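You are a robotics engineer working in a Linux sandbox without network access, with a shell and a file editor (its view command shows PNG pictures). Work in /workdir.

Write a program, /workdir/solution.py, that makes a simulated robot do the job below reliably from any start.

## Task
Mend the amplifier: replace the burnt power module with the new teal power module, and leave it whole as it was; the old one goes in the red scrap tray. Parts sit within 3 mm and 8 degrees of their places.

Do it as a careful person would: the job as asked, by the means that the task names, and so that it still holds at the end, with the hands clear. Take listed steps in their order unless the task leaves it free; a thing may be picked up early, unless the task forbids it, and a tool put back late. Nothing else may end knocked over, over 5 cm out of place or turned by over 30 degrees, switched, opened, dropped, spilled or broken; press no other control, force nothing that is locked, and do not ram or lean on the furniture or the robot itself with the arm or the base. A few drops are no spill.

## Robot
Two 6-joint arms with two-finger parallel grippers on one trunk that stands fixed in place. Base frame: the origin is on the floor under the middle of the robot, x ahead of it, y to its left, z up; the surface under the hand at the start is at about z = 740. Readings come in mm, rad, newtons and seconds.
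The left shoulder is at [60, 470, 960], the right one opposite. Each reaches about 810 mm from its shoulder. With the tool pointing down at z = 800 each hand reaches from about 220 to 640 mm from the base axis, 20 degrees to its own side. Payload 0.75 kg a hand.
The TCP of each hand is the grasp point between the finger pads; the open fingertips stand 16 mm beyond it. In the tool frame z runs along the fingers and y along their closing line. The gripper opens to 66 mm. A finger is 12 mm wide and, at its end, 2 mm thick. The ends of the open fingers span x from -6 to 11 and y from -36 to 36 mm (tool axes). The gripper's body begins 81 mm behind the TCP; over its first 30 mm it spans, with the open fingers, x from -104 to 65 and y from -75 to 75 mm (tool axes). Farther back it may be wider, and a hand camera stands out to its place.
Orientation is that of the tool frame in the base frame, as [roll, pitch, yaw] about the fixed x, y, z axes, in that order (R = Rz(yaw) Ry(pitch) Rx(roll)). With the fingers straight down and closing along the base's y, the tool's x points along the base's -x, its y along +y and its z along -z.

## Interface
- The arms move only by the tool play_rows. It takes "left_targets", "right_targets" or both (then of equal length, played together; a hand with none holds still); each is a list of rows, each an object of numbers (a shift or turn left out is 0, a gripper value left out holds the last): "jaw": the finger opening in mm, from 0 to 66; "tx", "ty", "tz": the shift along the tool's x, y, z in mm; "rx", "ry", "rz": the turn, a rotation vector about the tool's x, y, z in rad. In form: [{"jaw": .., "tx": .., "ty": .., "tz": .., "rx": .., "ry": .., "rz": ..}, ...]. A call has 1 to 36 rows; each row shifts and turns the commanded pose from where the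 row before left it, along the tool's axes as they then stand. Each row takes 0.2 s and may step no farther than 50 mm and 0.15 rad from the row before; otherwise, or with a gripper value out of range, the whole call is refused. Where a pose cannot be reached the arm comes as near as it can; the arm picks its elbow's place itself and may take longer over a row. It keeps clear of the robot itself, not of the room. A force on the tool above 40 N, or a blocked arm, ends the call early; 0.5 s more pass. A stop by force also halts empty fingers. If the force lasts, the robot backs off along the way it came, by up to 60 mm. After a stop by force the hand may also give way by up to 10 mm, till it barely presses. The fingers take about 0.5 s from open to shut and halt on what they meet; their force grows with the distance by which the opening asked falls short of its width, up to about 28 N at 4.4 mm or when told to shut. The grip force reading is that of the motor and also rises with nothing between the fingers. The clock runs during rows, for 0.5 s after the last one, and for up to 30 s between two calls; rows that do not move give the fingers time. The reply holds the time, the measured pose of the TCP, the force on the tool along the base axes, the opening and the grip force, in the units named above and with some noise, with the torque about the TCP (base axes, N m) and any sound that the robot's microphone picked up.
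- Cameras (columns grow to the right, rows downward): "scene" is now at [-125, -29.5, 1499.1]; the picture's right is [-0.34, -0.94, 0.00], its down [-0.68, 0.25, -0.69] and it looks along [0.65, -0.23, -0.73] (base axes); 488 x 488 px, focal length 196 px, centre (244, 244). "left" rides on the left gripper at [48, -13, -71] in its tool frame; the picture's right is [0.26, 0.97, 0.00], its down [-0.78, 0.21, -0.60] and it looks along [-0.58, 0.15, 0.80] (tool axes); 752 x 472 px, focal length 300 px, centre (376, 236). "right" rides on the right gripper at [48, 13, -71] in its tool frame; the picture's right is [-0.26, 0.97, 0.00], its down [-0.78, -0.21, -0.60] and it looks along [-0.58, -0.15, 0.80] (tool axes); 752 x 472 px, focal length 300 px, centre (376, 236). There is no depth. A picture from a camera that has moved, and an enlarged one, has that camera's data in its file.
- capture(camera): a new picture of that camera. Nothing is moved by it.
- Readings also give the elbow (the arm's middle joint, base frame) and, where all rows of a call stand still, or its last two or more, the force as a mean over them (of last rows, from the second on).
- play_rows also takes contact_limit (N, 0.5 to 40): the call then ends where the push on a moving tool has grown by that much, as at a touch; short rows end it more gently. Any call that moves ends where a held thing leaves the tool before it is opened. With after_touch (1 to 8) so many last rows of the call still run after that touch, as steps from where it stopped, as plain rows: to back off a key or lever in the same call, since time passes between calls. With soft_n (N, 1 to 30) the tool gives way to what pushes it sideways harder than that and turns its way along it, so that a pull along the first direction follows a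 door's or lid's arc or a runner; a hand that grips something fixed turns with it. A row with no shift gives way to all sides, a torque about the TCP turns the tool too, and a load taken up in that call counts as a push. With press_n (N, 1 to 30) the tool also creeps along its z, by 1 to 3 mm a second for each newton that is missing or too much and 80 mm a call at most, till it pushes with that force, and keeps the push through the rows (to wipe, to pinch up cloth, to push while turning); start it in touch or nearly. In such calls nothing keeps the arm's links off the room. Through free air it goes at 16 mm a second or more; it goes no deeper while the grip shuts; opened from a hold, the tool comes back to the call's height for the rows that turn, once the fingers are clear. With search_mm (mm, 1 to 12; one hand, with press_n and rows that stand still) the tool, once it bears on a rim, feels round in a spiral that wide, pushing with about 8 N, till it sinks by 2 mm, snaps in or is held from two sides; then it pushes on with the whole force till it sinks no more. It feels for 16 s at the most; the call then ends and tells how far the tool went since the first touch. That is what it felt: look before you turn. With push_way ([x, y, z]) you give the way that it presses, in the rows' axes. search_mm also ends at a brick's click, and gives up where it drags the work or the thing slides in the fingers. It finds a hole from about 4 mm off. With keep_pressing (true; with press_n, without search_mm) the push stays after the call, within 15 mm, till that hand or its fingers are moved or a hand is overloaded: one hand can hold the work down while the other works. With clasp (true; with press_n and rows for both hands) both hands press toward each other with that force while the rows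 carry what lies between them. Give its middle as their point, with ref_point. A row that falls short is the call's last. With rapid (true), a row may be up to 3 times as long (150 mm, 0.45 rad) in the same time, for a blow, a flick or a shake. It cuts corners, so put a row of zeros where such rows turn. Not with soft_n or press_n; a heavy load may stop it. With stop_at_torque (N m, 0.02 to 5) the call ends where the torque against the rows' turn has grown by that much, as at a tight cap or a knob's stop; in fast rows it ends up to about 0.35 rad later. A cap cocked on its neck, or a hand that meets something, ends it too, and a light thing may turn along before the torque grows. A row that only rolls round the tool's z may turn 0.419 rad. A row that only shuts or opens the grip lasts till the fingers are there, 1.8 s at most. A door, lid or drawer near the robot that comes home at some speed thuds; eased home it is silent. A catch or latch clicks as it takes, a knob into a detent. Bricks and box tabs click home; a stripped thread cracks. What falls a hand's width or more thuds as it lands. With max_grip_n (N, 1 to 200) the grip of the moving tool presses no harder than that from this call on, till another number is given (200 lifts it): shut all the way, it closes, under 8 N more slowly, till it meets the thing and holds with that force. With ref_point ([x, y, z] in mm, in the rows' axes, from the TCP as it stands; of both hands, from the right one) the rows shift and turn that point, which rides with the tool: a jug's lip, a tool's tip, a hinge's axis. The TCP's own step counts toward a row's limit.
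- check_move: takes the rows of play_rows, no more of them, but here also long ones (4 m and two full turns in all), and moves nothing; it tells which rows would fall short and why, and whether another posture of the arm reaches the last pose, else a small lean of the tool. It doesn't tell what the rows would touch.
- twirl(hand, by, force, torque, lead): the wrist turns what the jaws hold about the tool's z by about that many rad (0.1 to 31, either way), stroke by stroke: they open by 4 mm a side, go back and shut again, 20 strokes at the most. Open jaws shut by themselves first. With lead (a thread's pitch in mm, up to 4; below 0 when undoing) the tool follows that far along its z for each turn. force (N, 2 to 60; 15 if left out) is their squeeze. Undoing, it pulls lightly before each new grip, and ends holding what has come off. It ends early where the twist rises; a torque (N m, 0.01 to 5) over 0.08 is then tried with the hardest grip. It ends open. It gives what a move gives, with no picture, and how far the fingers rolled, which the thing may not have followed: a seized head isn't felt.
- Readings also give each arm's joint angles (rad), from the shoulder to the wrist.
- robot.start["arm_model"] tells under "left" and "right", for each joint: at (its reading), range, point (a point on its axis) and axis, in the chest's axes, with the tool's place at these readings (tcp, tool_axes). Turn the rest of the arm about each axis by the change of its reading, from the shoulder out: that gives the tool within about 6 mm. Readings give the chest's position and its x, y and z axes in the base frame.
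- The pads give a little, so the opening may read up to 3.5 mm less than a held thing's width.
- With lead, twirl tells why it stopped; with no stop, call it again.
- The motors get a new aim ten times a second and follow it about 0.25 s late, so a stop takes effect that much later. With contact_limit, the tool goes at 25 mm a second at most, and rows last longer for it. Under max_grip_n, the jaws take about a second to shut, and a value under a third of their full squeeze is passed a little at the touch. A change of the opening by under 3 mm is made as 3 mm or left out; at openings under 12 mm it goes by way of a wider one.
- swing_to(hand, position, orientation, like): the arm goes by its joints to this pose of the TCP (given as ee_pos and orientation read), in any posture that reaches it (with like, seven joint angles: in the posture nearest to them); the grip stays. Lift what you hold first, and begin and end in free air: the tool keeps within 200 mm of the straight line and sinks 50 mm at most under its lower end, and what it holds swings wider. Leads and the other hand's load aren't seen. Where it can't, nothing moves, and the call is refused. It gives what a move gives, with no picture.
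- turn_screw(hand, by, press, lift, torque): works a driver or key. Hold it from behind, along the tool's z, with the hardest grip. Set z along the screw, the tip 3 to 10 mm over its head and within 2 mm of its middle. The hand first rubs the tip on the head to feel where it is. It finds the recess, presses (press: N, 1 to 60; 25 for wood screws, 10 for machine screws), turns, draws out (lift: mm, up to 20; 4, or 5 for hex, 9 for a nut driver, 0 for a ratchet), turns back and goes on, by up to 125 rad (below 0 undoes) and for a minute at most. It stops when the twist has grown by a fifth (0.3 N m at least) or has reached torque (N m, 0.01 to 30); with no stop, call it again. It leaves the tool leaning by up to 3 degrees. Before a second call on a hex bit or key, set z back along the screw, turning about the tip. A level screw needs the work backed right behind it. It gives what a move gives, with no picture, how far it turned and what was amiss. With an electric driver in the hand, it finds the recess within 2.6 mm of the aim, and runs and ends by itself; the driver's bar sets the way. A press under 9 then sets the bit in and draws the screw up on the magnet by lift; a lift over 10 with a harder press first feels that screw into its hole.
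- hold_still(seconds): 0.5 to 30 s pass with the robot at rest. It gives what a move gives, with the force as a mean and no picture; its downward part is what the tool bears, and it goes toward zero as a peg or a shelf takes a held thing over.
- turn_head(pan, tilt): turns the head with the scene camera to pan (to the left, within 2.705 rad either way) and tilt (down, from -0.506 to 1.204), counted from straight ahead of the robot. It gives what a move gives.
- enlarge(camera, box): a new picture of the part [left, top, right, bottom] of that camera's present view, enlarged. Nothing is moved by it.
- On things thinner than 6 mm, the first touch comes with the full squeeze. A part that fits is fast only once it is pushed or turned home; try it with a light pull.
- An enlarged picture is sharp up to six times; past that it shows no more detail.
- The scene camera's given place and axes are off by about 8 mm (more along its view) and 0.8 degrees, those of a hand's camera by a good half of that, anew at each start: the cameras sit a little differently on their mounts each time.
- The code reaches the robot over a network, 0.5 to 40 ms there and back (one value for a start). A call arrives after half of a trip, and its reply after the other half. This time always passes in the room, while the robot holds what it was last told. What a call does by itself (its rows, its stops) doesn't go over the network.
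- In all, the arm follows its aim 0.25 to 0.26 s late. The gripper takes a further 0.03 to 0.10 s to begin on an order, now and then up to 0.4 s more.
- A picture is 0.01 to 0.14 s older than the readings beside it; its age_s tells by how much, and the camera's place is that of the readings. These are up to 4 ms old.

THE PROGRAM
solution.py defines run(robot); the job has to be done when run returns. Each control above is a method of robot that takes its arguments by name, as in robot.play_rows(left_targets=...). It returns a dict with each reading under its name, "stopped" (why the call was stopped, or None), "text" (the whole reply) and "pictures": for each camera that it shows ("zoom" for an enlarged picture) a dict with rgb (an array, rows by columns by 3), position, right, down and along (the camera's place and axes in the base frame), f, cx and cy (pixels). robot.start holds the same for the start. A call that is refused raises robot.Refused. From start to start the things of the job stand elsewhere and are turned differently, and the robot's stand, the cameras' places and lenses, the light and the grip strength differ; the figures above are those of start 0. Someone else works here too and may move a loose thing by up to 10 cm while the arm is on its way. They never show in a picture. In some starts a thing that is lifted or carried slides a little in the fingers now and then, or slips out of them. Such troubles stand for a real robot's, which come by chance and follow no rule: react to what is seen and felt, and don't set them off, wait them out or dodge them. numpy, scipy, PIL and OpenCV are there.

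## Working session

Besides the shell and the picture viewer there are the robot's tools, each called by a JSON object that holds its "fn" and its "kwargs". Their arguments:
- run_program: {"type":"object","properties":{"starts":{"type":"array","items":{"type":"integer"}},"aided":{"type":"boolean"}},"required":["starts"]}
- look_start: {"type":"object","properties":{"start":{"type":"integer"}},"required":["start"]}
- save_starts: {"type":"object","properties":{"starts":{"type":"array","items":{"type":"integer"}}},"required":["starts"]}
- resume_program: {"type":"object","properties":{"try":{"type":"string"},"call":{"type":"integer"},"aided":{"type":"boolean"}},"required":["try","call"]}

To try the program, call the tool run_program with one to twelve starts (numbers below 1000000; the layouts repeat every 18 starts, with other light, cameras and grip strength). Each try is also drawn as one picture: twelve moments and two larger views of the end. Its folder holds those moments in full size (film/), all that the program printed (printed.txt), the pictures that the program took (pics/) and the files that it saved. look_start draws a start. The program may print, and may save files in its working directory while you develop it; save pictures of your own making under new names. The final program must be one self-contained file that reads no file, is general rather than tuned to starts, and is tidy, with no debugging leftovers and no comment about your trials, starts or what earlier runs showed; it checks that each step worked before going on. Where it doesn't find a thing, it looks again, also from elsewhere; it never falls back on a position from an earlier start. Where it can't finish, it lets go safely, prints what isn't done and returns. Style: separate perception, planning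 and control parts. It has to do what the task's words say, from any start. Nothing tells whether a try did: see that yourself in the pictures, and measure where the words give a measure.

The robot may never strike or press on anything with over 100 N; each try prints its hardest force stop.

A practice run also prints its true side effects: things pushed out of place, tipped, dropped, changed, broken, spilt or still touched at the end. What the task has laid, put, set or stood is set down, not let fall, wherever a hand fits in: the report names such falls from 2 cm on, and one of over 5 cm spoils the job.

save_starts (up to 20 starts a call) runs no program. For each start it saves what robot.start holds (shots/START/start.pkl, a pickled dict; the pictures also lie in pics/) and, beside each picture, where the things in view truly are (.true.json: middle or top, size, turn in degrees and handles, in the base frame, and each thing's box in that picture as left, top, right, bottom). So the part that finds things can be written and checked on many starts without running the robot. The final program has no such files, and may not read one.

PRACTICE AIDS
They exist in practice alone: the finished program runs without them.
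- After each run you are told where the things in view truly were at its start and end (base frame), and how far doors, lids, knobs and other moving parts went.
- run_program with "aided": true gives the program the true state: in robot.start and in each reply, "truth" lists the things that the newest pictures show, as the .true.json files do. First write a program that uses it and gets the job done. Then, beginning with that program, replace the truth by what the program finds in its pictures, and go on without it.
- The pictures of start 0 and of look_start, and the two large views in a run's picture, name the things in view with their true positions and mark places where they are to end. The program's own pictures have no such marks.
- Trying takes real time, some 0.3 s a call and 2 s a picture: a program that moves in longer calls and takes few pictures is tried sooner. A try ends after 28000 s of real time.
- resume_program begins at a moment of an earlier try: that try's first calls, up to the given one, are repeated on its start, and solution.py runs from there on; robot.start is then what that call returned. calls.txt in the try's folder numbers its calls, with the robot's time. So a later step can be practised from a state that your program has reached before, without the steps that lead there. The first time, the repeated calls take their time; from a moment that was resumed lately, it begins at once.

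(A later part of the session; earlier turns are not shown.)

{"fn": "run_program", "kwargs": {"starts": [80,81,82,83,84,85,86,87,88,89,90,91], "aided": true}}

```text
start 80: the program ran to its end; ended at 323 s after 281 calls; force stops 0; side effects: none; picture: runs/030_start80/film.png
truly, at the start (base frame, mm): teal power module middle [338.0, -309.0, 750.0], turned 79.0 degrees; amplifier lid middle [405.0, -30.0, 810.0], turned -90.0 degrees; red scrap tray top [475.0, -300.0, 744.0], turned -90.0 degrees; amplifier middle [399.0, -30.0, 770.0], turned -90.0 degrees; leaflet middle [627.0, 79.0, 873.0], turned -77.0 degrees; red scrap tray middle [475.0, -300.0, 753.0], turned -90.0 degrees; module carrier middle [335.0, -245.0, 746.0], turned -90.0 degrees
truly, at the end (base frame, mm): teal power module middle [406.0, -58.0, 762.0], turned 90.0 degrees; heat sink middle [406.0, -58.0, 782.0], turned -89.0 degrees; amplifier lid middle [406.0, -30.0, 810.0], turned -89.0 degrees; burnt power module middle [475.0, -295.0, 754.0], turned 90.0 degrees; red scrap tray top [475.0, -300.0, 744.0], turned -90.0 degrees; module carrier middle [335.0, -245.0, 746.0], turned -90.0 degrees; red scrap tray middle [475.0, -300.0, 753.0], turned -90.0 degrees; amplifier middle [400.0, -30.0, 770.0], turned -89.0 degrees
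The amplifier is mended.

start 81: the program ran to its end; ended at 323 s after 280 calls; force stops 0; side effects: none; picture: runs/030_start81/film.png
truly, at the start (base frame, mm): teal power module middle [314.0, -347.0, 750.0], turned 61.0 degrees; amplifier lid middle [355.0, -30.0, 810.0], turned -90.0 degrees; red scrap tray top [425.0, -300.0, 744.0], turned -90.0 degrees; amplifier middle [349.0, -30.0, 770.0], turned -90.0 degrees; module carrier middle [285.0, -245.0, 746.0], turned -90.0 degrees; red scrap tray middle [425.0, -300.0, 753.0], turned -90.0 degrees; leaflet middle [611.0, 26.0, 873.0], turned -106.0 degrees
truly, at the end (base frame, mm): teal power module middle [356.0, -57.0, 762.0], turned 91.0 degrees; heat sink middle [356.0, -57.0, 782.0], turned -89.0 degrees; amplifier lid middle [356.0, -29.0, 810.0], turned -89.0 degrees; burnt power module middle [430.0, -296.0, 754.0], turned 90.0 degrees; red scrap tray top [426.0, -300.0, 744.0], turned -90.0 degrees; red scrap tray middle [426.0, -300.0, 753.0], turned -90.0 degrees; module carrier middle [285.0, -245.0, 746.0], turned -90.0 degrees; amplifier middle [350.0, -29.0, 770.0], turned -89.0 degrees
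The amplifier is mended.

start 82: the program ran to its end; ended at 344 s after 307 calls; force stops 0; side effects: none; picture: runs/030_start82/film.png
truly, at the start (base frame, mm): teal power module middle [529.0, -176.0, 750.0], turned -93.0 degrees; amplifier lid middle [455.0, -30.0, 810.0], turned -90.0 degrees; red scrap tray top [525.0, -300.0, 744.0], turned -90.0 degrees; amplifier middle [449.0, -30.0, 770.0], turned -90.0 degrees; module carrier middle [385.0, -245.0, 746.0], turned -90.0 degrees; red scrap tray middle [525.0, -300.0, 753.0], turned -90.0 degrees; leaflet middle [781.0, -53.0, 873.0], turned -91.0 degrees
truly, at the end (base frame, mm): heat sink middle [456.0, -59.0, 782.0], turned -89.0 degrees; amplifier lid middle [456.0, -31.0, 810.0], turned -89.0 degrees; burnt power module middle [526.0, -294.0, 754.0], turned 91.0 degrees; red scrap tray top [525.0, -300.0, 744.0], turned -90.0 degrees; module carrier middle [385.0, -245.0, 746.0], turned -90.0 degrees; red scrap tray middle [525.0, -300.0, 753.0], turned -90.0 degrees; amplifier middle [450.0, -31.0, 770.0], turned -89.0 degrees
The amplifier is mended.

start 83: the program ran to its end; ended at 312 s after 249 calls; force stops 0; side effects: none; picture: runs/030_start83/film.png
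truly, at the start (base frame, mm): teal power module middle [281.0, -169.0, 750.0], turned 140.0 degrees; amplifier lid middle [355.0, -30.0, 810.0], turned -90.0 degrees; red scrap tray top [425.0, -300.0, 744.0], turned -90.0 degrees; amplifier middle [349.0, -30.0, 770.0], turned -90.0 degrees; red scrap tray middle [425.0, -300.0, 753.0], turned -90.0 degrees; module carrier middle [285.0, -245.0, 746.0], turned -90.0 degrees; leaflet middle [674.0, -9.0, 873.0], turned -93.0 degrees
truly, at the end (base frame, mm): teal power module middle [357.0, -58.0, 762.0], turned 91.0 degrees; heat sink middle [505.0, -272.0, 750.0], turned -95.0 degrees; amplifier lid middle [438.0, -476.0, 756.0], turned -180.0 degrees; burnt power module middle [427.0, -297.0, 754.0], turned 90.0 degrees; red scrap tray top [425.0, -300.0, 744.0], turned -90.0 degrees; red scrap tray middle [425.0, -300.0, 753.0], turned -90.0 degrees; module carrier middle [285.0, -245.0, 746.0], turned -90.0 degrees; amplifier middle [351.0, -30.0, 770.0], turned -89.0 degrees
refit the heat sink: stopped in row 6 (right hand): the held thing left the tool; the commanded pose is now the measured one
refit the heat sink: the fingers cannot get at the heat sink
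Not done: refit the heat sink; refit the lid

start 84: the program ran to its end; ended at 329 s after 297 calls; force stops 0; side effects: none; picture: runs/030_start84/film.png
truly, at the start (base frame, mm): teal power module middle [289.0, -129.0, 750.0], turned 25.0 degrees; amplifier lid middle [405.0, -30.0, 810.0], turned -90.0 degrees; red scrap tray top [475.0, -300.0, 744.0], turned -90.0 degrees; amplifier middle [399.0, -30.0, 770.0], turned -90.0 degrees; module carrier middle [335.0, -245.0, 746.0], turned -90.0 degrees; leaflet middle [651.0, -80.0, 873.0], turned -93.0 degrees; red scrap tray middle [475.0, -300.0, 753.0], turned -90.0 degrees
truly, at the end (base frame, mm): heat sink middle [405.0, -58.0, 782.0], turned -90.0 degrees; amplifier lid middle [405.0, -30.0, 810.0], turned -90.0 degrees; burnt power module middle [477.0, -292.0, 754.0], turned 90.0 degrees; red scrap tray top [475.0, -300.0, 744.0], turned -90.0 degrees; module carrier middle [335.0, -245.0, 746.0], turned -90.0 degrees; red scrap tray middle [475.0, -300.0, 753.0], turned -90.0 degrees; amplifier middle [399.0, -30.0, 770.0], turned -90.0 degrees
The amplifier is mended.

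start 85: the program ran to its end; ended at 316 s after 276 calls; force stops 0; side effects: none; picture: runs/030_start85/film.png
truly, at the start (base frame, mm): teal power module middle [397.0, -172.0, 752.0], turned 54.0 degrees; amplifier lid middle [455.0, -30.0, 810.0], turned -90.0 degrees; red scrap tray top [525.0, -300.0, 744.0], turned -90.0 degrees; module carrier middle [362.0, -219.0, 746.0], turned -88.0 degrees; red scrap tray middle [525.0, -300.0, 753.0], turned -90.0 degrees; amplifier middle [449.0, -30.0, 770.0], turned -90.0 degrees
truly, at the end (base frame, mm): teal power module middle [457.0, -57.0, 762.0], turned 91.0 degrees; heat sink middle [457.0, -57.0, 782.0], turned -89.0 degrees; amplifier lid middle [457.0, -29.0, 810.0], turned -89.0 degrees; burnt power module middle [529.0, -296.0, 754.0], turned 90.0 degrees; red scrap tray top [526.0, -300.0, 744.0], turned -90.0 degrees; module carrier middle [361.0, -220.0, 746.0], turned -88.0 degrees; red scrap tray middle [526.0, -300.0, 753.0], turned -90.0 degrees; amplifier middle [451.0, -29.0, 770.0], turned -89.0 degrees
The amplifier is mended.

start 86: the program ran to its end; ended at 389 s after 322 calls; force stops 0; side effects: none; picture: runs/030_start86/film.png
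truly, at the start (base frame, mm): teal power module middle [296.0, -160.0, 750.0], turned -111.0 degrees; amplifier lid middle [405.0, -30.0, 810.0], turned -90.0 degrees; red scrap tray top [475.0, -300.0, 744.0], turned -90.0 degrees; amplifier middle [399.0, -30.0, 770.0], turned -90.0 degrees; red scrap tray middle [475.0, -300.0, 753.0], turned -90.0 degrees; leaflet middle [647.0, 88.0, 873.0], turned -77.0 degrees; module carrier middle [335.0, -245.0, 746.0], turned -90.0 degrees
truly, at the end (base frame, mm): heat sink middle [407.0, -58.0, 782.0], turned -89.0 degrees; amplifier lid middle [406.0, -30.0, 810.0], turned -89.0 degrees; burnt power module middle [477.0, -294.0, 754.0], turned 90.0 degrees; red scrap tray top [475.0, -300.0, 744.0], turned -90.0 degrees; module carrier middle [335.0, -245.0, 746.0], turned -90.0 degrees; red scrap tray middle [475.0, -300.0, 753.0], turned -90.0 degrees; amplifier middle [400.0, -30.0, 770.0], turned -89.0 degrees
refit the heat sink: stopped in row 10 (right hand): the held thing left the tool; the commanded pose is now the measured one
refit the lid: stopped in row 8 (right hand): the held thing left the tool; the commanded pose is now the measured one
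The amplifier is mended.

start 87: the program ran to its end; ended at 362 s after 306 calls; force stops 0; side effects: none; picture: runs/030_start87/film.png
truly, at the start (base frame, mm): teal power module middle [414.0, -169.0, 750.0], turned 96.0 degrees; amplifier lid middle [455.0, -30.0, 810.0], turned -90.0 degrees; red scrap tray top [525.0, -300.0, 744.0], turned -90.0 degrees; module carrier middle [385.0, -245.0, 746.0], turned -90.0 degrees; red scrap tray middle [525.0, -300.0, 753.0], turned -90.0 degrees; amplifier middle [449.0, -30.0, 770.0], turned -90.0 degrees; leaflet middle [664.0, 14.0, 873.0], turned -82.0 degrees
truly, at the end (base frame, mm): heat sink middle [455.0, -58.0, 782.0], turned -90.0 degrees; amplifier lid middle [455.0, -30.0, 810.0], turned -90.0 degrees; burnt power module middle [525.0, -297.0, 754.0], turned 90.0 degrees; red scrap tray top [525.0, -300.0, 744.0], turned -90.0 degrees; module carrier middle [385.0, -245.0, 746.0], turned -90.0 degrees; red scrap tray middle [525.0, -300.0, 753.0], turned -90.0 degrees; amplifier middle [449.0, -30.0, 770.0], turned -90.0 degrees
put the burnt module in the scrap tray: the amplifier was not seen at one place from several sides
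The amplifier is mended.

start 88: the program ran to its end; ended at 343 s after 288 calls; force stops 0; side effects: none; picture: runs/030_start88/film.png
truly, at the start (base frame, mm): teal power module middle [456.0, -140.0, 750.0], turned -131.0 degrees; amplifier lid middle [355.0, -30.0, 810.0], turned -90.0 degrees; red scrap tray top [425.0, -300.0, 744.0], turned -90.0 degrees; amplifier middle [349.0, -30.0, 770.0], turned -90.0 degrees; module carrier middle [285.0, -245.0, 746.0], turned -90.0 degrees; red scrap tray middle [425.0, -300.0, 753.0], turned -90.0 degrees; leaflet middle [665.0, -119.0, 873.0], turned -102.0 degrees
truly, at the end (base frame, mm): teal power module middle [356.0, -58.0, 762.0], turned 91.0 degrees; heat sink middle [356.0, -58.0, 782.0], turned -90.0 degrees; amplifier lid middle [356.0, -30.0, 810.0], turned -90.0 degrees; burnt power module middle [427.0, -297.0, 754.0], turned 90.0 degrees; red scrap tray top [425.0, -300.0, 744.0], turned -90.0 degrees; red scrap tray middle [425.0, -300.0, 753.0], turned -90.0 degrees; module carrier middle [285.0, -245.0, 746.0], turned -90.0 degrees; amplifier middle [350.0, -30.0, 770.0], turned -90.0 degrees
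The amplifier is mended.

start 89: the program ran to its end; ended at 315 s after 272 calls; force stops 0; side effects: none; picture: runs/030_start89/film.png
truly, at the start (base frame, mm): teal power module middle [328.0, -133.0, 750.0], turned 131.0 degrees; amplifier lid middle [455.0, -30.0, 810.0], turned -90.0 degrees; red scrap tray top [494.0, -211.0, 744.0], turned 170.0 degrees; amplifier middle [449.0, -30.0, 770.0], turned -90.0 degrees; module carrier middle [385.0, -245.0, 746.0], turned -90.0 degrees; red scrap tray middle [494.0, -211.0, 753.0], turned 170.0 degrees; leaflet middle [737.0, 65.0, 873.0], turned -71.0 degrees
truly, at the end (base frame, mm): heat sink middle [455.0, -58.0, 782.0], turned -90.0 degrees; amplifier lid middle [455.0, -30.0, 810.0], turned -90.0 degrees; burnt power module middle [494.0, -207.0, 754.0], turned -11.0 degrees; red scrap tray top [494.0, -211.0, 744.0], turned 170.0 degrees; module carrier middle [385.0, -245.0, 746.0], turned -90.0 degrees; red scrap tray middle [494.0, -211.0, 753.0], turned 170.0 degrees; amplifier middle [449.0, -30.0, 770.0], turned -90.0 degrees
The amplifier is mended.

start 90: the program ran to its end; ended at 362 s after 305 calls; force stops 0; side effects: none; picture: runs/030_start90/film.png
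truly, at the start (base frame, mm): teal power module middle [320.0, -119.0, 750.0], turned 3.0 degrees; amplifier lid middle [455.0, -30.0, 810.0], turned -90.0 degrees; red scrap tray top [525.0, -300.0, 744.0], turned -90.0 degrees; amplifier middle [449.0, -30.0, 770.0], turned -90.0 degrees; module carrier middle [385.0, -245.0, 746.0], turned -90.0 degrees; red scrap tray middle [525.0, -300.0, 753.0], turned -90.0 degrees
truly, at the end (base frame, mm): teal power module middle [457.0, -58.0, 762.0], turned 91.0 degrees; heat sink middle [457.0, -58.0, 782.0], turned -89.0 degrees; amplifier lid middle [456.0, -30.0, 810.0], turned -89.0 degrees; burnt power module middle [529.0, -296.0, 754.0], turned 90.0 degrees; red scrap tray top [526.0, -300.0, 744.0], turned -90.0 degrees; module carrier middle [385.0, -245.0, 746.0], turned -90.0 degrees; red scrap tray middle [526.0, -300.0, 753.0], turned -90.0 degrees; amplifier middle [450.0, -30.0, 770.0], turned -89.0 degrees
refit the heat sink: the heat sink is no longer seen where it was
The amplifier is mended.

start 91: the program ran to its end; ended at 350 s after 301 calls; force stops 0; side effects: none; picture: runs/030_start91/film.png
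truly, at the start (base frame, mm): teal power module middle [530.0, -176.0, 750.0], turned 20.0 degrees; amplifier lid middle [455.0, -30.0, 810.0], turned -90.0 degrees; red scrap tray top [525.0, -300.0, 744.0], turned -90.0 degrees; red scrap tray middle [525.0, -300.0, 753.0], turned -90.0 degrees; module carrier middle [385.0, -245.0, 746.0], turned -90.0 degrees; amplifier middle [449.0, -30.0, 770.0], turned -90.0 degrees; leaflet middle [742.0, -54.0, 873.0], turned -93.0 degrees
truly, at the end (base frame, mm): heat sink middle [458.0, -57.0, 782.0], turned -89.0 degrees; amplifier lid middle [458.0, -29.0, 810.0], turned -89.0 degrees; burnt power module middle [527.0, -295.0, 754.0], turned 90.0 degrees; red scrap tray top [525.0, -300.0, 744.0], turned -90.0 degrees; module carrier middle [385.0, -245.0, 746.0], turned -90.0 degrees; red scrap tray middle [525.0, -300.0, 753.0], turned -90.0 degrees; amplifier middle [452.0, -29.0, 770.0], turned -89.0 degrees
The amplifier is mended.
```

```bash
cd /workdir && ls && ls runs | tail -15 && wc -l src/* && grep '!!' runs/030_*/log.txt | cut -c1-220
```

```text
__pycache__
build.py
dev
mont.py
pics
runs
shots
solution.py
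src
start0
tmp
029_start77
029_start78
029_start79
030_start80
030_start81
030_start82
030_start83
030_start84
030_start85
030_start86
030_start87
030_start88
030_start89
030_start90
030_start91
   14 src/00_head.py
  104 src/10_geometry.py
  237 src/20_edges.py
  113 src/30_shapes.py
   59 src/35_things.py
  158 src/40_view.py
   87 src/45_cameras.py
   51 src/50_chain.py
   70 src/52_room.py
  140 src/54_plans.py
  153 src/60_arm.py
  174 src/70_hand.py
  289 src/80_job.py
 1649 total
runs/030_start83/log.txt: 202    !! glide Trouble('stopped in row 6 (right hand): the held thing left the tool; the commanded pose is now the measured one')
runs/030_start83/log.txt: 210    !! plan_grasp Trouble('the fingers cannot get at the heat sink')
runs/030_start83/log.txt: 216    !! plan_grasp Trouble('the fingers cannot get at the heat sink')
runs/030_start83/log.txt: 222    !! plan_grasp Trouble('the fingers cannot get at the heat sink')
runs/030_start83/log.txt: 228    !! plan_grasp Trouble('the fingers cannot get at the heat sink')
runs/030_start83/log.txt: 234    !! plan_grasp Trouble('the fingers cannot get at the heat sink')
runs/030_start83/log.txt: 240    !! plan_grasp Trouble('the fingers cannot get at the heat sink')
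runs/030_start83/log.txt: 246    !! plan_grasp Trouble('the fingers cannot get at the heat sink')
runs/030_start86/log.txt: 202     !! glide Trouble('stopped in row 10 (right hand): the held thing left the tool; the commanded pose is now the measured one')
runs/030_start86/log.txt: 273     !! glide Trouble('stopped in row 8 (right hand): the held thing left the tool; the commanded pose is now the measured one')
runs/030_start87/log.txt:  91     !! calibrate_joints Trouble('the amplifier was not seen at one place from several sides')
runs/030_start90/log.txt: 207     !! confirm Trouble('the heat sink is no longer seen where it was')
```

```bash
cd /workdir && cat src/00* src/10* src/30* src/35*
```

```text
"""Mends the amplifier: lid and heat sink off, burnt module into the scrap tray, new module in,
heat sink and lid back on. The right hand does the work; the left holds the case down."""
import contextlib
import dataclasses
import functools
import itertools

import cv2
import numpy as np
from scipy.optimize import least_squares
from scipy.spatial import ConvexHull
from scipy.spatial.transform import Rotation


# ---------------------------------------------------------------------------
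# Geometry helpers (mm and rad; a pose is a 4 x 4 matrix)
# ---------------------------------------------------------------------------

EX, EY, EZ = np.eye(3)


def unit(v):
    v = np.asarray(v, float)
    return v / np.maximum(np.linalg.norm(v, axis=-1, keepdims=True), 1e-9)


def pose(shift=(0, 0, 0), turn=(0, 0, 0)):
    """The pose with this shift and this rotation vector."""
    out = np.eye(4)
    out[:3, :3] = cv2.Rodrigues(np.asarray(turn, float))[0]
    out[:3, 3] = shift
    return out


def flat(x, y, z, yaw=0.0):
    return pose((x, y, z), (0, 0, yaw))


def inverse(t):
    out = np.eye(4)
    out[:3, :3] = t[:3, :3].T
    out[:3, 3] = -t[:3, :3].T @ t[:3, 3]
    return out


def carry(t, points):
    return np.asarray(points, float) @ t[:3, :3].T + t[:3, 3]


def turn_of(t):
    return Rotation.from_matrix(t[:3, :3]).as_rotvec()


def six(t):
    return np.r_[t[:3, 3], turn_of(t)]


def gap(goal, now):
    """Shift and turn from one pose to another, along the outer frame's axes."""
    return np.r_[goal[:3, 3] - now[:3, 3], turn_of(goal @ inverse(now))]


def yaw_of(t):
    return float(np.arctan2(t[1, 0] - t[0, 1], t[0, 0] + t[1, 1]))


def tilt_of(t):
    return float(np.arccos(np.clip(t[2, 2], -1, 1)))


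def level(t):
    return flat(*t[:3, 3], yaw_of(t))


def twins(t):
    """The two poses that look alike for a thing that fits either way round."""
    return t, t @ flat(0, 0, 0, np.pi)


def twin_near(t, other):
    return min(twins(t), key=lambda twin: np.linalg.norm(turn_of(inverse(other) @ twin)))


def is_near(t, other, mm, degrees):
    change = six(inverse(other) @ twin_near(t, other))
    return np.linalg.norm(change[:3]) < mm and np.linalg.norm(change[3:]) < np.radians(degrees)


def raised(t, by):
    return shifted(t, EZ * by)


def wrap(angle, period=2 * np.pi):
    return (angle + period / 2) % period - period / 2


def shifted(t, by):
    """The same pose, moved along the outer frame's axes."""
    out = t.copy()
    out[:3, 3] += by
    return out


def spread(shift_mm, turn_deg):
    """Six standard deviations of a pose."""
    return np.r_[np.broadcast_to(shift_mm, 3), np.radians(np.broadcast_to(turn_deg, 3))].astype(float)


def corners(low, high):
    return np.array(list(itertools.product(*zip(low, high))), float)


def between(start, end, count):
    """Evenly spaced poses on the straight way from one pose to another, the last one included."""
    turn = turn_of(inverse(start) @ end)
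    return [shifted(start @ pose(turn=turn * k / count), (end - start)[:3, 3] * k / count) for k in range(1, count + 1)]


# ---------------------------------------------------------------------------
# Perception: the shapes of the things
# ---------------------------------------------------------------------------

def finger_shape(opening):
    """The fingers in the tool's frame: their outlines as the hand camera sees them."""
    shape = Shape(1.5)
    for s in (-1, 1):
        tip, ridge, near, far, heel = (np.array([x, s * (y + opening / 2), z]) for x, y, z in (
            (8.55, 3.4, 12.4), (13.4, 13.35, -11), (4.8, 0, 16), (-2.1, 0, 16), (-18.65, 4.6, -30)))
        shape.line(tip, ridge, s * EY + EZ, -BRIGHT)
        shape.line(near, far, -s * EY, -BRIGHT)
        shape.line(far + 0.05 * (heel - far), heel, -s * EY, -BRIGHT)
    return shape


@functools.lru_cache(maxsize=None)
def finger_solids(opening):
    blade = [(8.4, -0.6, 16.6), (8.4, 2.8, 16.6), (-2.7, -0.6, 16.6), (-2.7, 2.8, 16.6),
             (16, 3, -20), (16, 18, -20), (-34, 6.5, -70), (-34, 30, -70), (16, 30, -70), (16, 6.5, -70)]
    knuckle = [(x, y, z) for y in (6, 30) for x, z in ((12, -22), (19, -28), (24, -35), (26, -44), (24, -70), (0, -70))]
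    return [Solid([(x, s * (y + opening / 2), z) for x, y, z in part]) for s in (-1, 1) for part in (blade, knuckle)]


def lid_shape():
    """Origin: the middle of the lid's top face."""
    shape = Shape(3)
    for s in (-1, 1):
        shape.line((s * 60, -81, 0), (s * 60, 81, 0), s * EX, BLUE, -s * EX)
        shape.line((-53, s * 88.1, 0), (53, s * 88.1, 0), s * EY, BLUE, -s * EY)
        shape.line((s * 59.6, -81, 0), (s * 59.6, 81, 0), s * EX, BRIGHT, s * EX)
        shape.line((-53, s * 87.4, 0), (53, s * 87.4, 0), s * EY, BRIGHT, s * EY)
        for k, e in itertools.product(range(6), (-1, 1)):
            y = s * (47.95 + 6 * k)
            shape.line((e * 42.1, y - 0.8, 0.47), (e * 42.1, y + 0.8, 0.47), e * EX, -BRIGHT)
            if k in (0, 5):
                shape.line((-40, y + e * 1.5, 0.47), (40, y + e * 1.5, 0.47), e * EY, -BRIGHT)
        shape.line((s * 7, -32, 22.8), (s * 7, 32, 22.8), s * EX + EZ / 2, -BRIGHT, -s * EX + EZ / 4)
        shape.line((-4.5, s * 35.7, 23.5), (4.5, s * 35.7, 23.5), s * EY, -BRIGHT, -s * EY)
        shape.line((-5, s * 33.9, 0), (5, s * 33.9, 0), s * EY, -BRIGHT, s * EY)
    shape.solids = [block((-6, -35, 15), (6, 35, 22)), block((-5.5, 26, 0), (5.5, 33.5, 15)),
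                    block((-5.5, -33.5, 0), (5.5, -26, 15))]
    return shape


def case_shape():
    """The open amplifier. Origin: the middle of its rim."""
    shape = Shape(3)
    for s in (-1, 1):
        shape.line((s * 60, -81, 0), (s * 60, 81, 0), s * EX, BLUE, -s * EX)
        shape.line((-53, s * 88, 0), (53, s * 88, 0), s * EY, BLUE, -s * EY)
        shape.line((s * 59.75, -81, 0), (s * 59.75, 81, 0), s * EX, ANY, s * EX)
        shape.line((-53, s * 87.65, 0), (53, s * 87.65, 0), s * EY, BRIGHT, s * EY)
        shape.line((s * 57, -80, 0), (s * 57, 80, 0), -s * EX, BRIGHT)
        shape.line((-52, s * 85, 0), (52, s * 85, 0), -s * EY, BRIGHT)
    return shape


def sink_shape():
    """Origin: the middle of the heat sink's underside. It mirrors what is round it."""
    shape = Shape(1.0, echoes=(6.3 * EX, -6.3 * EX))
    for s in (-1, 1):
        shape.line((-18.5, s * 38.1, 4), (18.5, s * 38.1, 4), s * EY, ANY)
        for e in (-1, 1):
            shape.line((e * 20.05, s * 24, 4), (e * 20.05, s * 36.5, 4), e * EX, ANY)
        shape.circle((0, s * 31.1, 4), 2.7, ANY)
        shape.line((s * 19.85, -21, 20), (s * 19.85, 21, 20), s * EX, ANY, -s * EX)
    shape.step = 7
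    for s, k in itertools.product((-1, 1), range(-3, 4)):
        shape.line((6.29 * k + s * 0.95, -21, 20), (6.29 * k + s * 0.95, 21, 20), s * EX, ANY)
    shape.solids = [block((-19.9, -22.9, 4), (19.9, 22.9, 19.5))]
    return shape


def new_module_shape():
    """Origin: the middle of the white label on top."""
    shape = Shape(1.2)
    shape.rectangle(15, 21, 0, -TEAL, 1.5)
    for s in (-1, 1):
        shape.line((s * 16, -20, -12.3), (s * 16, 20, -12.3), -EZ, TEAL, s * EX)
        shape.line((-14, s * 22, -12.3), (14, s * 22, -12.3), -EZ, TEAL, s * EY)
    return shape


def old_module_shape():
    """Origin: the middle of the scorched label on top."""
    shape = Shape(1.2)
    shape.rectangle(15, 21, 0, BRIGHT, 1.5)
    return shape


def label_shape():
    """A ring of points just inside the edge of a module's label."""
    shape = Shape(2)
    shape.rectangle(13, 19, 0, ANY)
    return shape


def tray_shape():
    """The tray's outline on the mat. Origin: the middle of its rim."""
    shape = Shape(3)
    for s, (z, near) in itertools.product((-1, 1), ((0, -1), (-25, 1))):
        down = EZ * (z < 0)
        shape.line((s * 50, -48, z), (s * 50, 48, z), s * EX - down, RED, near * s * EX)
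        shape.line((-38, s * 60, z), (38, s * 60, z), s * EY - down, RED, near * s * EY)
    return shape


def carrier_shape():
    """Origin: the middle of its top."""
    shape = Shape(3)
    shape.rectangle(28, 35, 0, GREY, 7)
    return shape


TABLE, RIM = 740.0, 800.0       # heights of the table and of the open case
PALE = (0.18, 0.17, 0.09)       # the tint of white and grey things


@dataclasses.dataclass(frozen=True, eq=False)
class Thing:
    """What a thing looks like and how it is handled. Its x runs across it, its y along it."""
    name: str
    shape: Shape
    half: tuple             # of its outline from above
    height: float           # of its origin above what it stands on
    boxes: tuple            # its body, as (low, high) corners
    tints: tuple = ()       # log(red / green) and log(blue / green) less the mat's, and their spread
    browned: bool = None    # whether its label is, if it has one
    topples: bool = False
    seat: tuple = None      # where its origin belongs in the case
    entry: float = 0.0      # how far above that it first meets its seat
    widths: tuple = ()      # where fingers can take it: across, and perhaps along
    grasp: float = 0.0      # the TCP's height above its origin then

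    def solids(self):
        return [block(np.add(low, 0.6), np.subtract(high, 0.6)) for low, high in self.boxes]

    def corners(self):
        return np.vstack([corners(*box) for box in self.boxes])

    @property
    def levels(self):
        """The heights at which its origin is looked for: on the table and at its seat."""
        heights = [TABLE + self.height] + ([RIM + self.seat[2]] if self.seat else [])
        return heights if np.ptp(heights) > 20 else heights[:1]

    def seated(self, case, above=0.0):
        return case @ flat(*np.add(self.seat, EZ * above))


def open_box(half_x, half_y, depth, wall, floor):
    low, high = np.array([-half_x, -half_y, -depth]), np.array([half_x, half_y, 0])
    return ((low, (half_x, half_y, floor - depth)), (low, (wall - half_x, half_y, 0)), (low, (half_x, wall - half_y, 0)),
            ((half_x - wall, -half_y, -depth), high), ((-half_x, half_y - wall, -depth), high))


MODULE = dict(half=(16, 22), height=20.3, boxes=(((-16, -22, -12.3), (16, 22, 0)), ((-4, -12, -20.3), (4, 12, -12))),
              topples=True, seat=(0, -28, -27.4), entry=8, widths=(32, 44), grasp=3)
NEW = Thing("the new module", new_module_shape(), tints=(PALE, (-0.8, 0.15, 0.4)), browned=False, **MODULE)
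OLD = Thing("the burnt module", old_module_shape(), tints=(PALE, (0.42, -0.02, 0.2)), browned=True, **MODULE)
SINK = Thing("the heat sink", sink_shape(), (20, 38), 0, (((-20, -38, 0), (20, 38, 4)), ((-20, -23, 0), (20, 23, 20))),
             ((*PALE[:2], 0.2),), seat=(0, -28, -27.6), entry=10, widths=(40,), grasp=21.5)
LID = Thing("the lid", lid_shape(), (60, 88), 8.4, (((-60, -88, -8.4), (60, 88, 0)), ((-7, -36, 0), (7, 36, 24))),
            ((0.05, 0.32, 0.1),), seat=(0, 0, 2.0), entry=6, widths=(14,), grasp=21.5)
CASE = Thing("the amplifier", case_shape(), (60, 88), 60, (
    *open_box(60, 88, 60, 3, 10), ((-42, 30, -50), (42, 77, -19)), ((-73, -80, -45), (-60, 80, -15))))
TRAY_DEPTH = 22
TRAY = Thing("the scrap tray", tray_shape(), (50, 60), 26, open_box(50, 60, 26, 5, 4), ((1.3, 0, 0.4),))
CARRIER = Thing("the carrier", carrier_shape(), (28, 35), 12, (((-28, -35, -12), (28, 35, 0)),), (PALE,))
```

```bash
cd /workdir && cat src/52* src/54*
```

```text
# ---------------------------------------------------------------------------
# Planning: what stands where
# ---------------------------------------------------------------------------

FIXTURES = (((-500, -900, 0), (1200, 900, TABLE)),      # the table
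            ((-500, -900, 0), (170, 900, 833)),         # the robot's platform
            ((-500, -900, 0), (1200, -645, 1500)))      # the wall
GRIPPER = (((-30, -75, -111), (30, 75, -81)), ((-104, -26, -130), (65, 26, -81)),
           ((35, -32, -95), (65, 32, -60)), ((-45, -45, -220), (45, 45, -111)))
PARTS = (LID, SINK, OLD, NEW)


def wire(points, pitch):
    """Points along the edges of the convex body with these corners."""
    edges = {pair for face in ConvexHull(points).simplices for pair in itertools.combinations(sorted(face), 2)}
    out = np.vstack([np.linspace(points[a], points[b], int(np.linalg.norm(points[a] - points[b]) / pitch) + 2)
                     for a, b in edges])
    return out[np.unique(np.round(out / pitch * 2), axis=0, return_index=True)[1]]


@functools.lru_cache(maxsize=None)
def hand_points(opening):
    return np.vstack([wire(solid.points, 5) for solid in finger_solids(opening)] + [wire(corners(*box), 25) for box in GRIPPER])


def box_distance(points, low, high):
    out = np.maximum(low - points, points - high)
    return (np.linalg.norm(np.maximum(out, 0), axis=1) + np.minimum(out.max(1), 0)).min()


class Room:
    """The last known poses of the things."""

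    def __init__(self):
        self.poses = {}
        self.fixtures = [(np.eye(4), box) for box in FIXTURES]

    def add_backdrop(self, first, last):
        """A board that leans back from the line between these two points of the table."""
        along = last - first
        at = flat(*first, TABLE, np.arctan2(-along[0], along[1])) @ pose(turn=(0, np.radians(18), 0))
        self.fixtures.append((at, ((0, -10, 0), (100, np.linalg.norm(along) + 10, 290))))

    def is_home(self, part, mm=4, degrees=6):
        return part in self.poses and is_near(self.poses[part], part.seated(self.poses[CASE]), mm, degrees)

    def is_aside(self, part):
        outline = carry(self.poses[part], wire(part.corners, 10))
        return not self.is_in(part, CASE) and self.clearance(outline, part, fixtures=False) > 8

    def is_in(self, thing, vessel):
        x, y, z = (inverse(self.poses[vessel]) @ self.poses[thing])[:3, 3]
        return abs(x) < vessel.half[0] and abs(y) < vessel.half[1] and z < 15

    def update(self, thing, at):
        """Note a pose; what is fitted to the thing has moved with it."""
        if thing is LID and self.is_home(LID) and abs(at[2, 3] - self.poses[LID][2, 3]) < 5:
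            self.update(CASE, at @ inverse(LID.seated(np.eye(4))))
        elif thing is CASE:
            self.poses.update({part: part.seated(at) for part in PARTS if self.is_home(part)})
        self.poses[thing] = at

    def clearance(self, points, but=None, fixtures=True):
        boxes = [(at, box) for thing, at in self.poses.items() if thing is not but for box in thing.boxes]
        return min(box_distance(carry(inverse(at), points), *box) for at, box in boxes + self.fixtures * fixtures)

    def skyline(self):
        return max([RIM] + [carry(at, thing.corners)[:, 2].max() for thing, at in self.poses.items()])


# ---------------------------------------------------------------------------
# Planning: routes, viewpoints, grasps and free places
# ---------------------------------------------------------------------------

HOVER = 35          # how far from a grasp the hand stops to look
EASY = 20           # the arm's ease that fine work needs
PAD = (2.8, 0, 9)   # the middle of the finger pads in the tool's frame


class Trouble(Exception):
    """A step did not work."""


@dataclasses.dataclass
class Grasp:
    tool: np.ndarray    # the tool's pose in the thing's frame
    width: float
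    opening: float
    fits_case: bool     # whether the thing can be seated in this grasp


def heading(tool):
    """The tool's turn about the vertical, counted from the middle of the right wrist's range."""
    return wrap(yaw_of(tool @ DOWN) - np.pi / 4)


def cruising(room, points, tool):
    """The pose, raised if need be till the hand and its load are well above all things."""
    return raised(tool, max(0.0, room.skyline() + 22 - carry(tool, points)[:, 2].min()))


def plan_route(room, chain, points, here, goal):
    """Up, across and down; across in a lane nearer to the robot if need be. None if there is no free way.
    `points` outline the hand and its load."""
    move = gap(goal, here)
    if np.linalg.norm(move[:2]) < 12 and np.linalg.norm(move[3:]) < 0.2:
        return [goal]
    for extra, inward in sorted(itertools.product((0, 30, 60, 90), (0, 50, 100, 150, 200, 250)), key=sum):
        first, last = (raised(cruising(room, points, end), extra) for end in (here, goal))
        lane = max(first[0, 3], last[0, 3]) - inward
        enter, leave = (shifted(end, EX * min(0, lane - end[0, 3])) for end in (first, last))
        middle = min(twins(between(enter, leave, 2)[0]), key=lambda twin: abs(2 * heading(twin) - heading(first) - heading(last)))
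        stops = [here, first, enter, middle, leave, last, goal]
        steps = [first] + [step for start, end in zip(stops[1:5], stops[2:6]) for step in between(start, end, 5)]
        clear = [room.clearance(carry(step, points)) for step in steps]
        if (min(clear) > max(0, min(12, clear[0] - 1, clear[-1] - 1))
                and all(chain.solve(step, chain.at) is not None for step in steps)):
            return [end for start, end in zip(stops, stops[1:]) if not np.allclose(start, end)]
    return None


def is_workable(room, chain, points, tool, margin, but=None, ease=12):
    return (room.clearance(carry(tool, points), but) > margin
            and chain.ease(tool) > ease and chain.ease(raised(cruising(room, points, tool), 15)) > 10)


def plan_viewpoints(room, chain, points, at, back):
    """Tool poses from which the hand camera sees a place, `back` mm short of it."""
    for height, yaw in itertools.product((75, 130), (90, 45, 0, 135, -45)):
        tool = cruising(room, points, pointing_down(at[:3, 3] + EZ * height, yaw) @ pose((back, 0, 0)))
        if is_workable(room, chain, points, tool, 15):
            yield tool


def grasp_of(thing, way, flip, lean, spare):
    """Across the thing (way 0) or along it, with the hand flipped and leaning by these degrees."""
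    tool = pointing_down((0, 0, thing.grasp - PAD[2]), 90 * (1 - way) + flip, lean) @ pose(np.negative(PAD))
    width = thing.widths[way]
    return Grasp(tool, width, width + spare, way == 0 and abs(lean) <= 15)


def grasps_of(thing):
    """All grasps of a thing, each with a cost."""
    for way, flip, lean, spare in itertools.product(range(len(thing.widths)), (0, 180), (0, 15, -15, 30, -30, 45, -45), (14, 8)):
        yield abs(lean) / 2 + 3 * (14 - spare) + (0 if thing.topples else flip), grasp_of(thing, way, flip, lean, spare)


def plan_seat(room, chain, thing, grasp):
    """The thing's pose in the case's frame if it can be seated in this grasp, else None.
    Lid and heat sink go back the way round they were."""
    case = room.poses[CASE]
    seats = twins(thing.seated(np.eye(4)))[:1 + thing.topples] * grasp.fits_case
    for seat in sorted(seats, key=lambda seat: abs(heading(case @ seat @ grasp.tool))):
        if is_workable(room, chain, hand_points(grasp.opening), case @ seat @ grasp.tool, 1, thing, EASY):
            return seat
    return None


def can_take(room, chain, thing, at, grasp, margin=2.3, ease=EASY):
    ends = (at @ grasp.tool @ pose((0, 0, -back)) for back in (0, HOVER))
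    return all(is_workable(room, chain, hand_points(grasp.opening), end, margin, thing, ease) for end in ends)


def plan_grasp(room, chain, thing):
    """The best grasp of a thing where it lies; if possible, one in which it can be seated."""
    at = room.poses[thing]

    def cost(option):
        tool = at @ option[1].tool
        return option[0] + np.degrees(tilt_of(tool @ DOWN)) + abs(np.degrees(heading(tool))) / 10

    options = [grasp for _, grasp in sorted(grasps_of(thing), key=cost) if tilt_of(at @ grasp.tool @ DOWN) < 0.9]
    direct = [grasp for grasp in options if plan_seat(room, chain, thing, grasp) is not None]
    for grasps, margin, ease in ((direct, 2.3, EASY), (direct, 2.3, 15), (options, 2.3, EASY), (options, 0.5, 12)):
        for grasp in grasps:
            if can_take(room, chain, thing, at, grasp, margin, ease):
                return grasp
    raise Trouble(f"the fingers cannot get at {thing.name}")


def handy_twin(at, grip):
    """The way round in which a thing held like this is easier to set down."""
    return min(twins(at), key=lambda twin: abs(heading(twin @ inverse(grip))))


def plan_parking(room, chain, thing, grip, grid, bare):
    """Places for a held thing; first those from which one grasp takes it to its seat."""
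    places = [handy_twin(at, grip) for at in itertools.islice(free_places(room, chain, thing, grid, bare), 300)]
    direct = [grasp for _, grasp in grasps_of(thing) if plan_seat(room, chain, thing, grasp) is not None]
    yield from (at for at in places if any(can_take(room, chain, thing, at, grasp, ease=EASY + 3) for grasp in direct))
    yield from places


def free_places(room, chain, thing, grid, bare):
    """Poses for a thing on bare mat, away from the amplifier; the roomiest first."""
    bare = cv2.distanceTransform(np.pad(bare, 1).astype(np.uint8), cv2.DIST_L2, 5)[1:-1, 1:-1] * CELL
    reach = np.linalg.norm(grid[..., :2] - chain.points[1][:2], axis=-1)
    away = np.linalg.norm(grid[..., :2] - room.poses[CASE][:2, 3], axis=-1)
    options = []
    for yaw, half in ((0, thing.half), (-np.pi / 2, thing.half[::-1])):
        footprint = np.ones([2 * int(side / CELL) + 1 for side in half], np.uint8)
        spare = cv2.erode(bare.astype(np.float32), footprint, borderValue=0)
        merit = np.minimum(spare, 55) - np.abs(reach - 380) / 12 - away / 60
        allowed = (spare > 12) & (reach > 260) & (away > 150 + max(half))
        options += [(merit[i, j], flat(*grid[i, j, :2], TABLE + thing.height, yaw))
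                    for i, j in np.argwhere(allowed[::4, ::4]) * 4]
    options.sort(key=lambda option: -option[0])
    return (at for _, at in options if room.clearance(carry(at, wire(thing.corners, 10)), fixtures=False) > 12)
```

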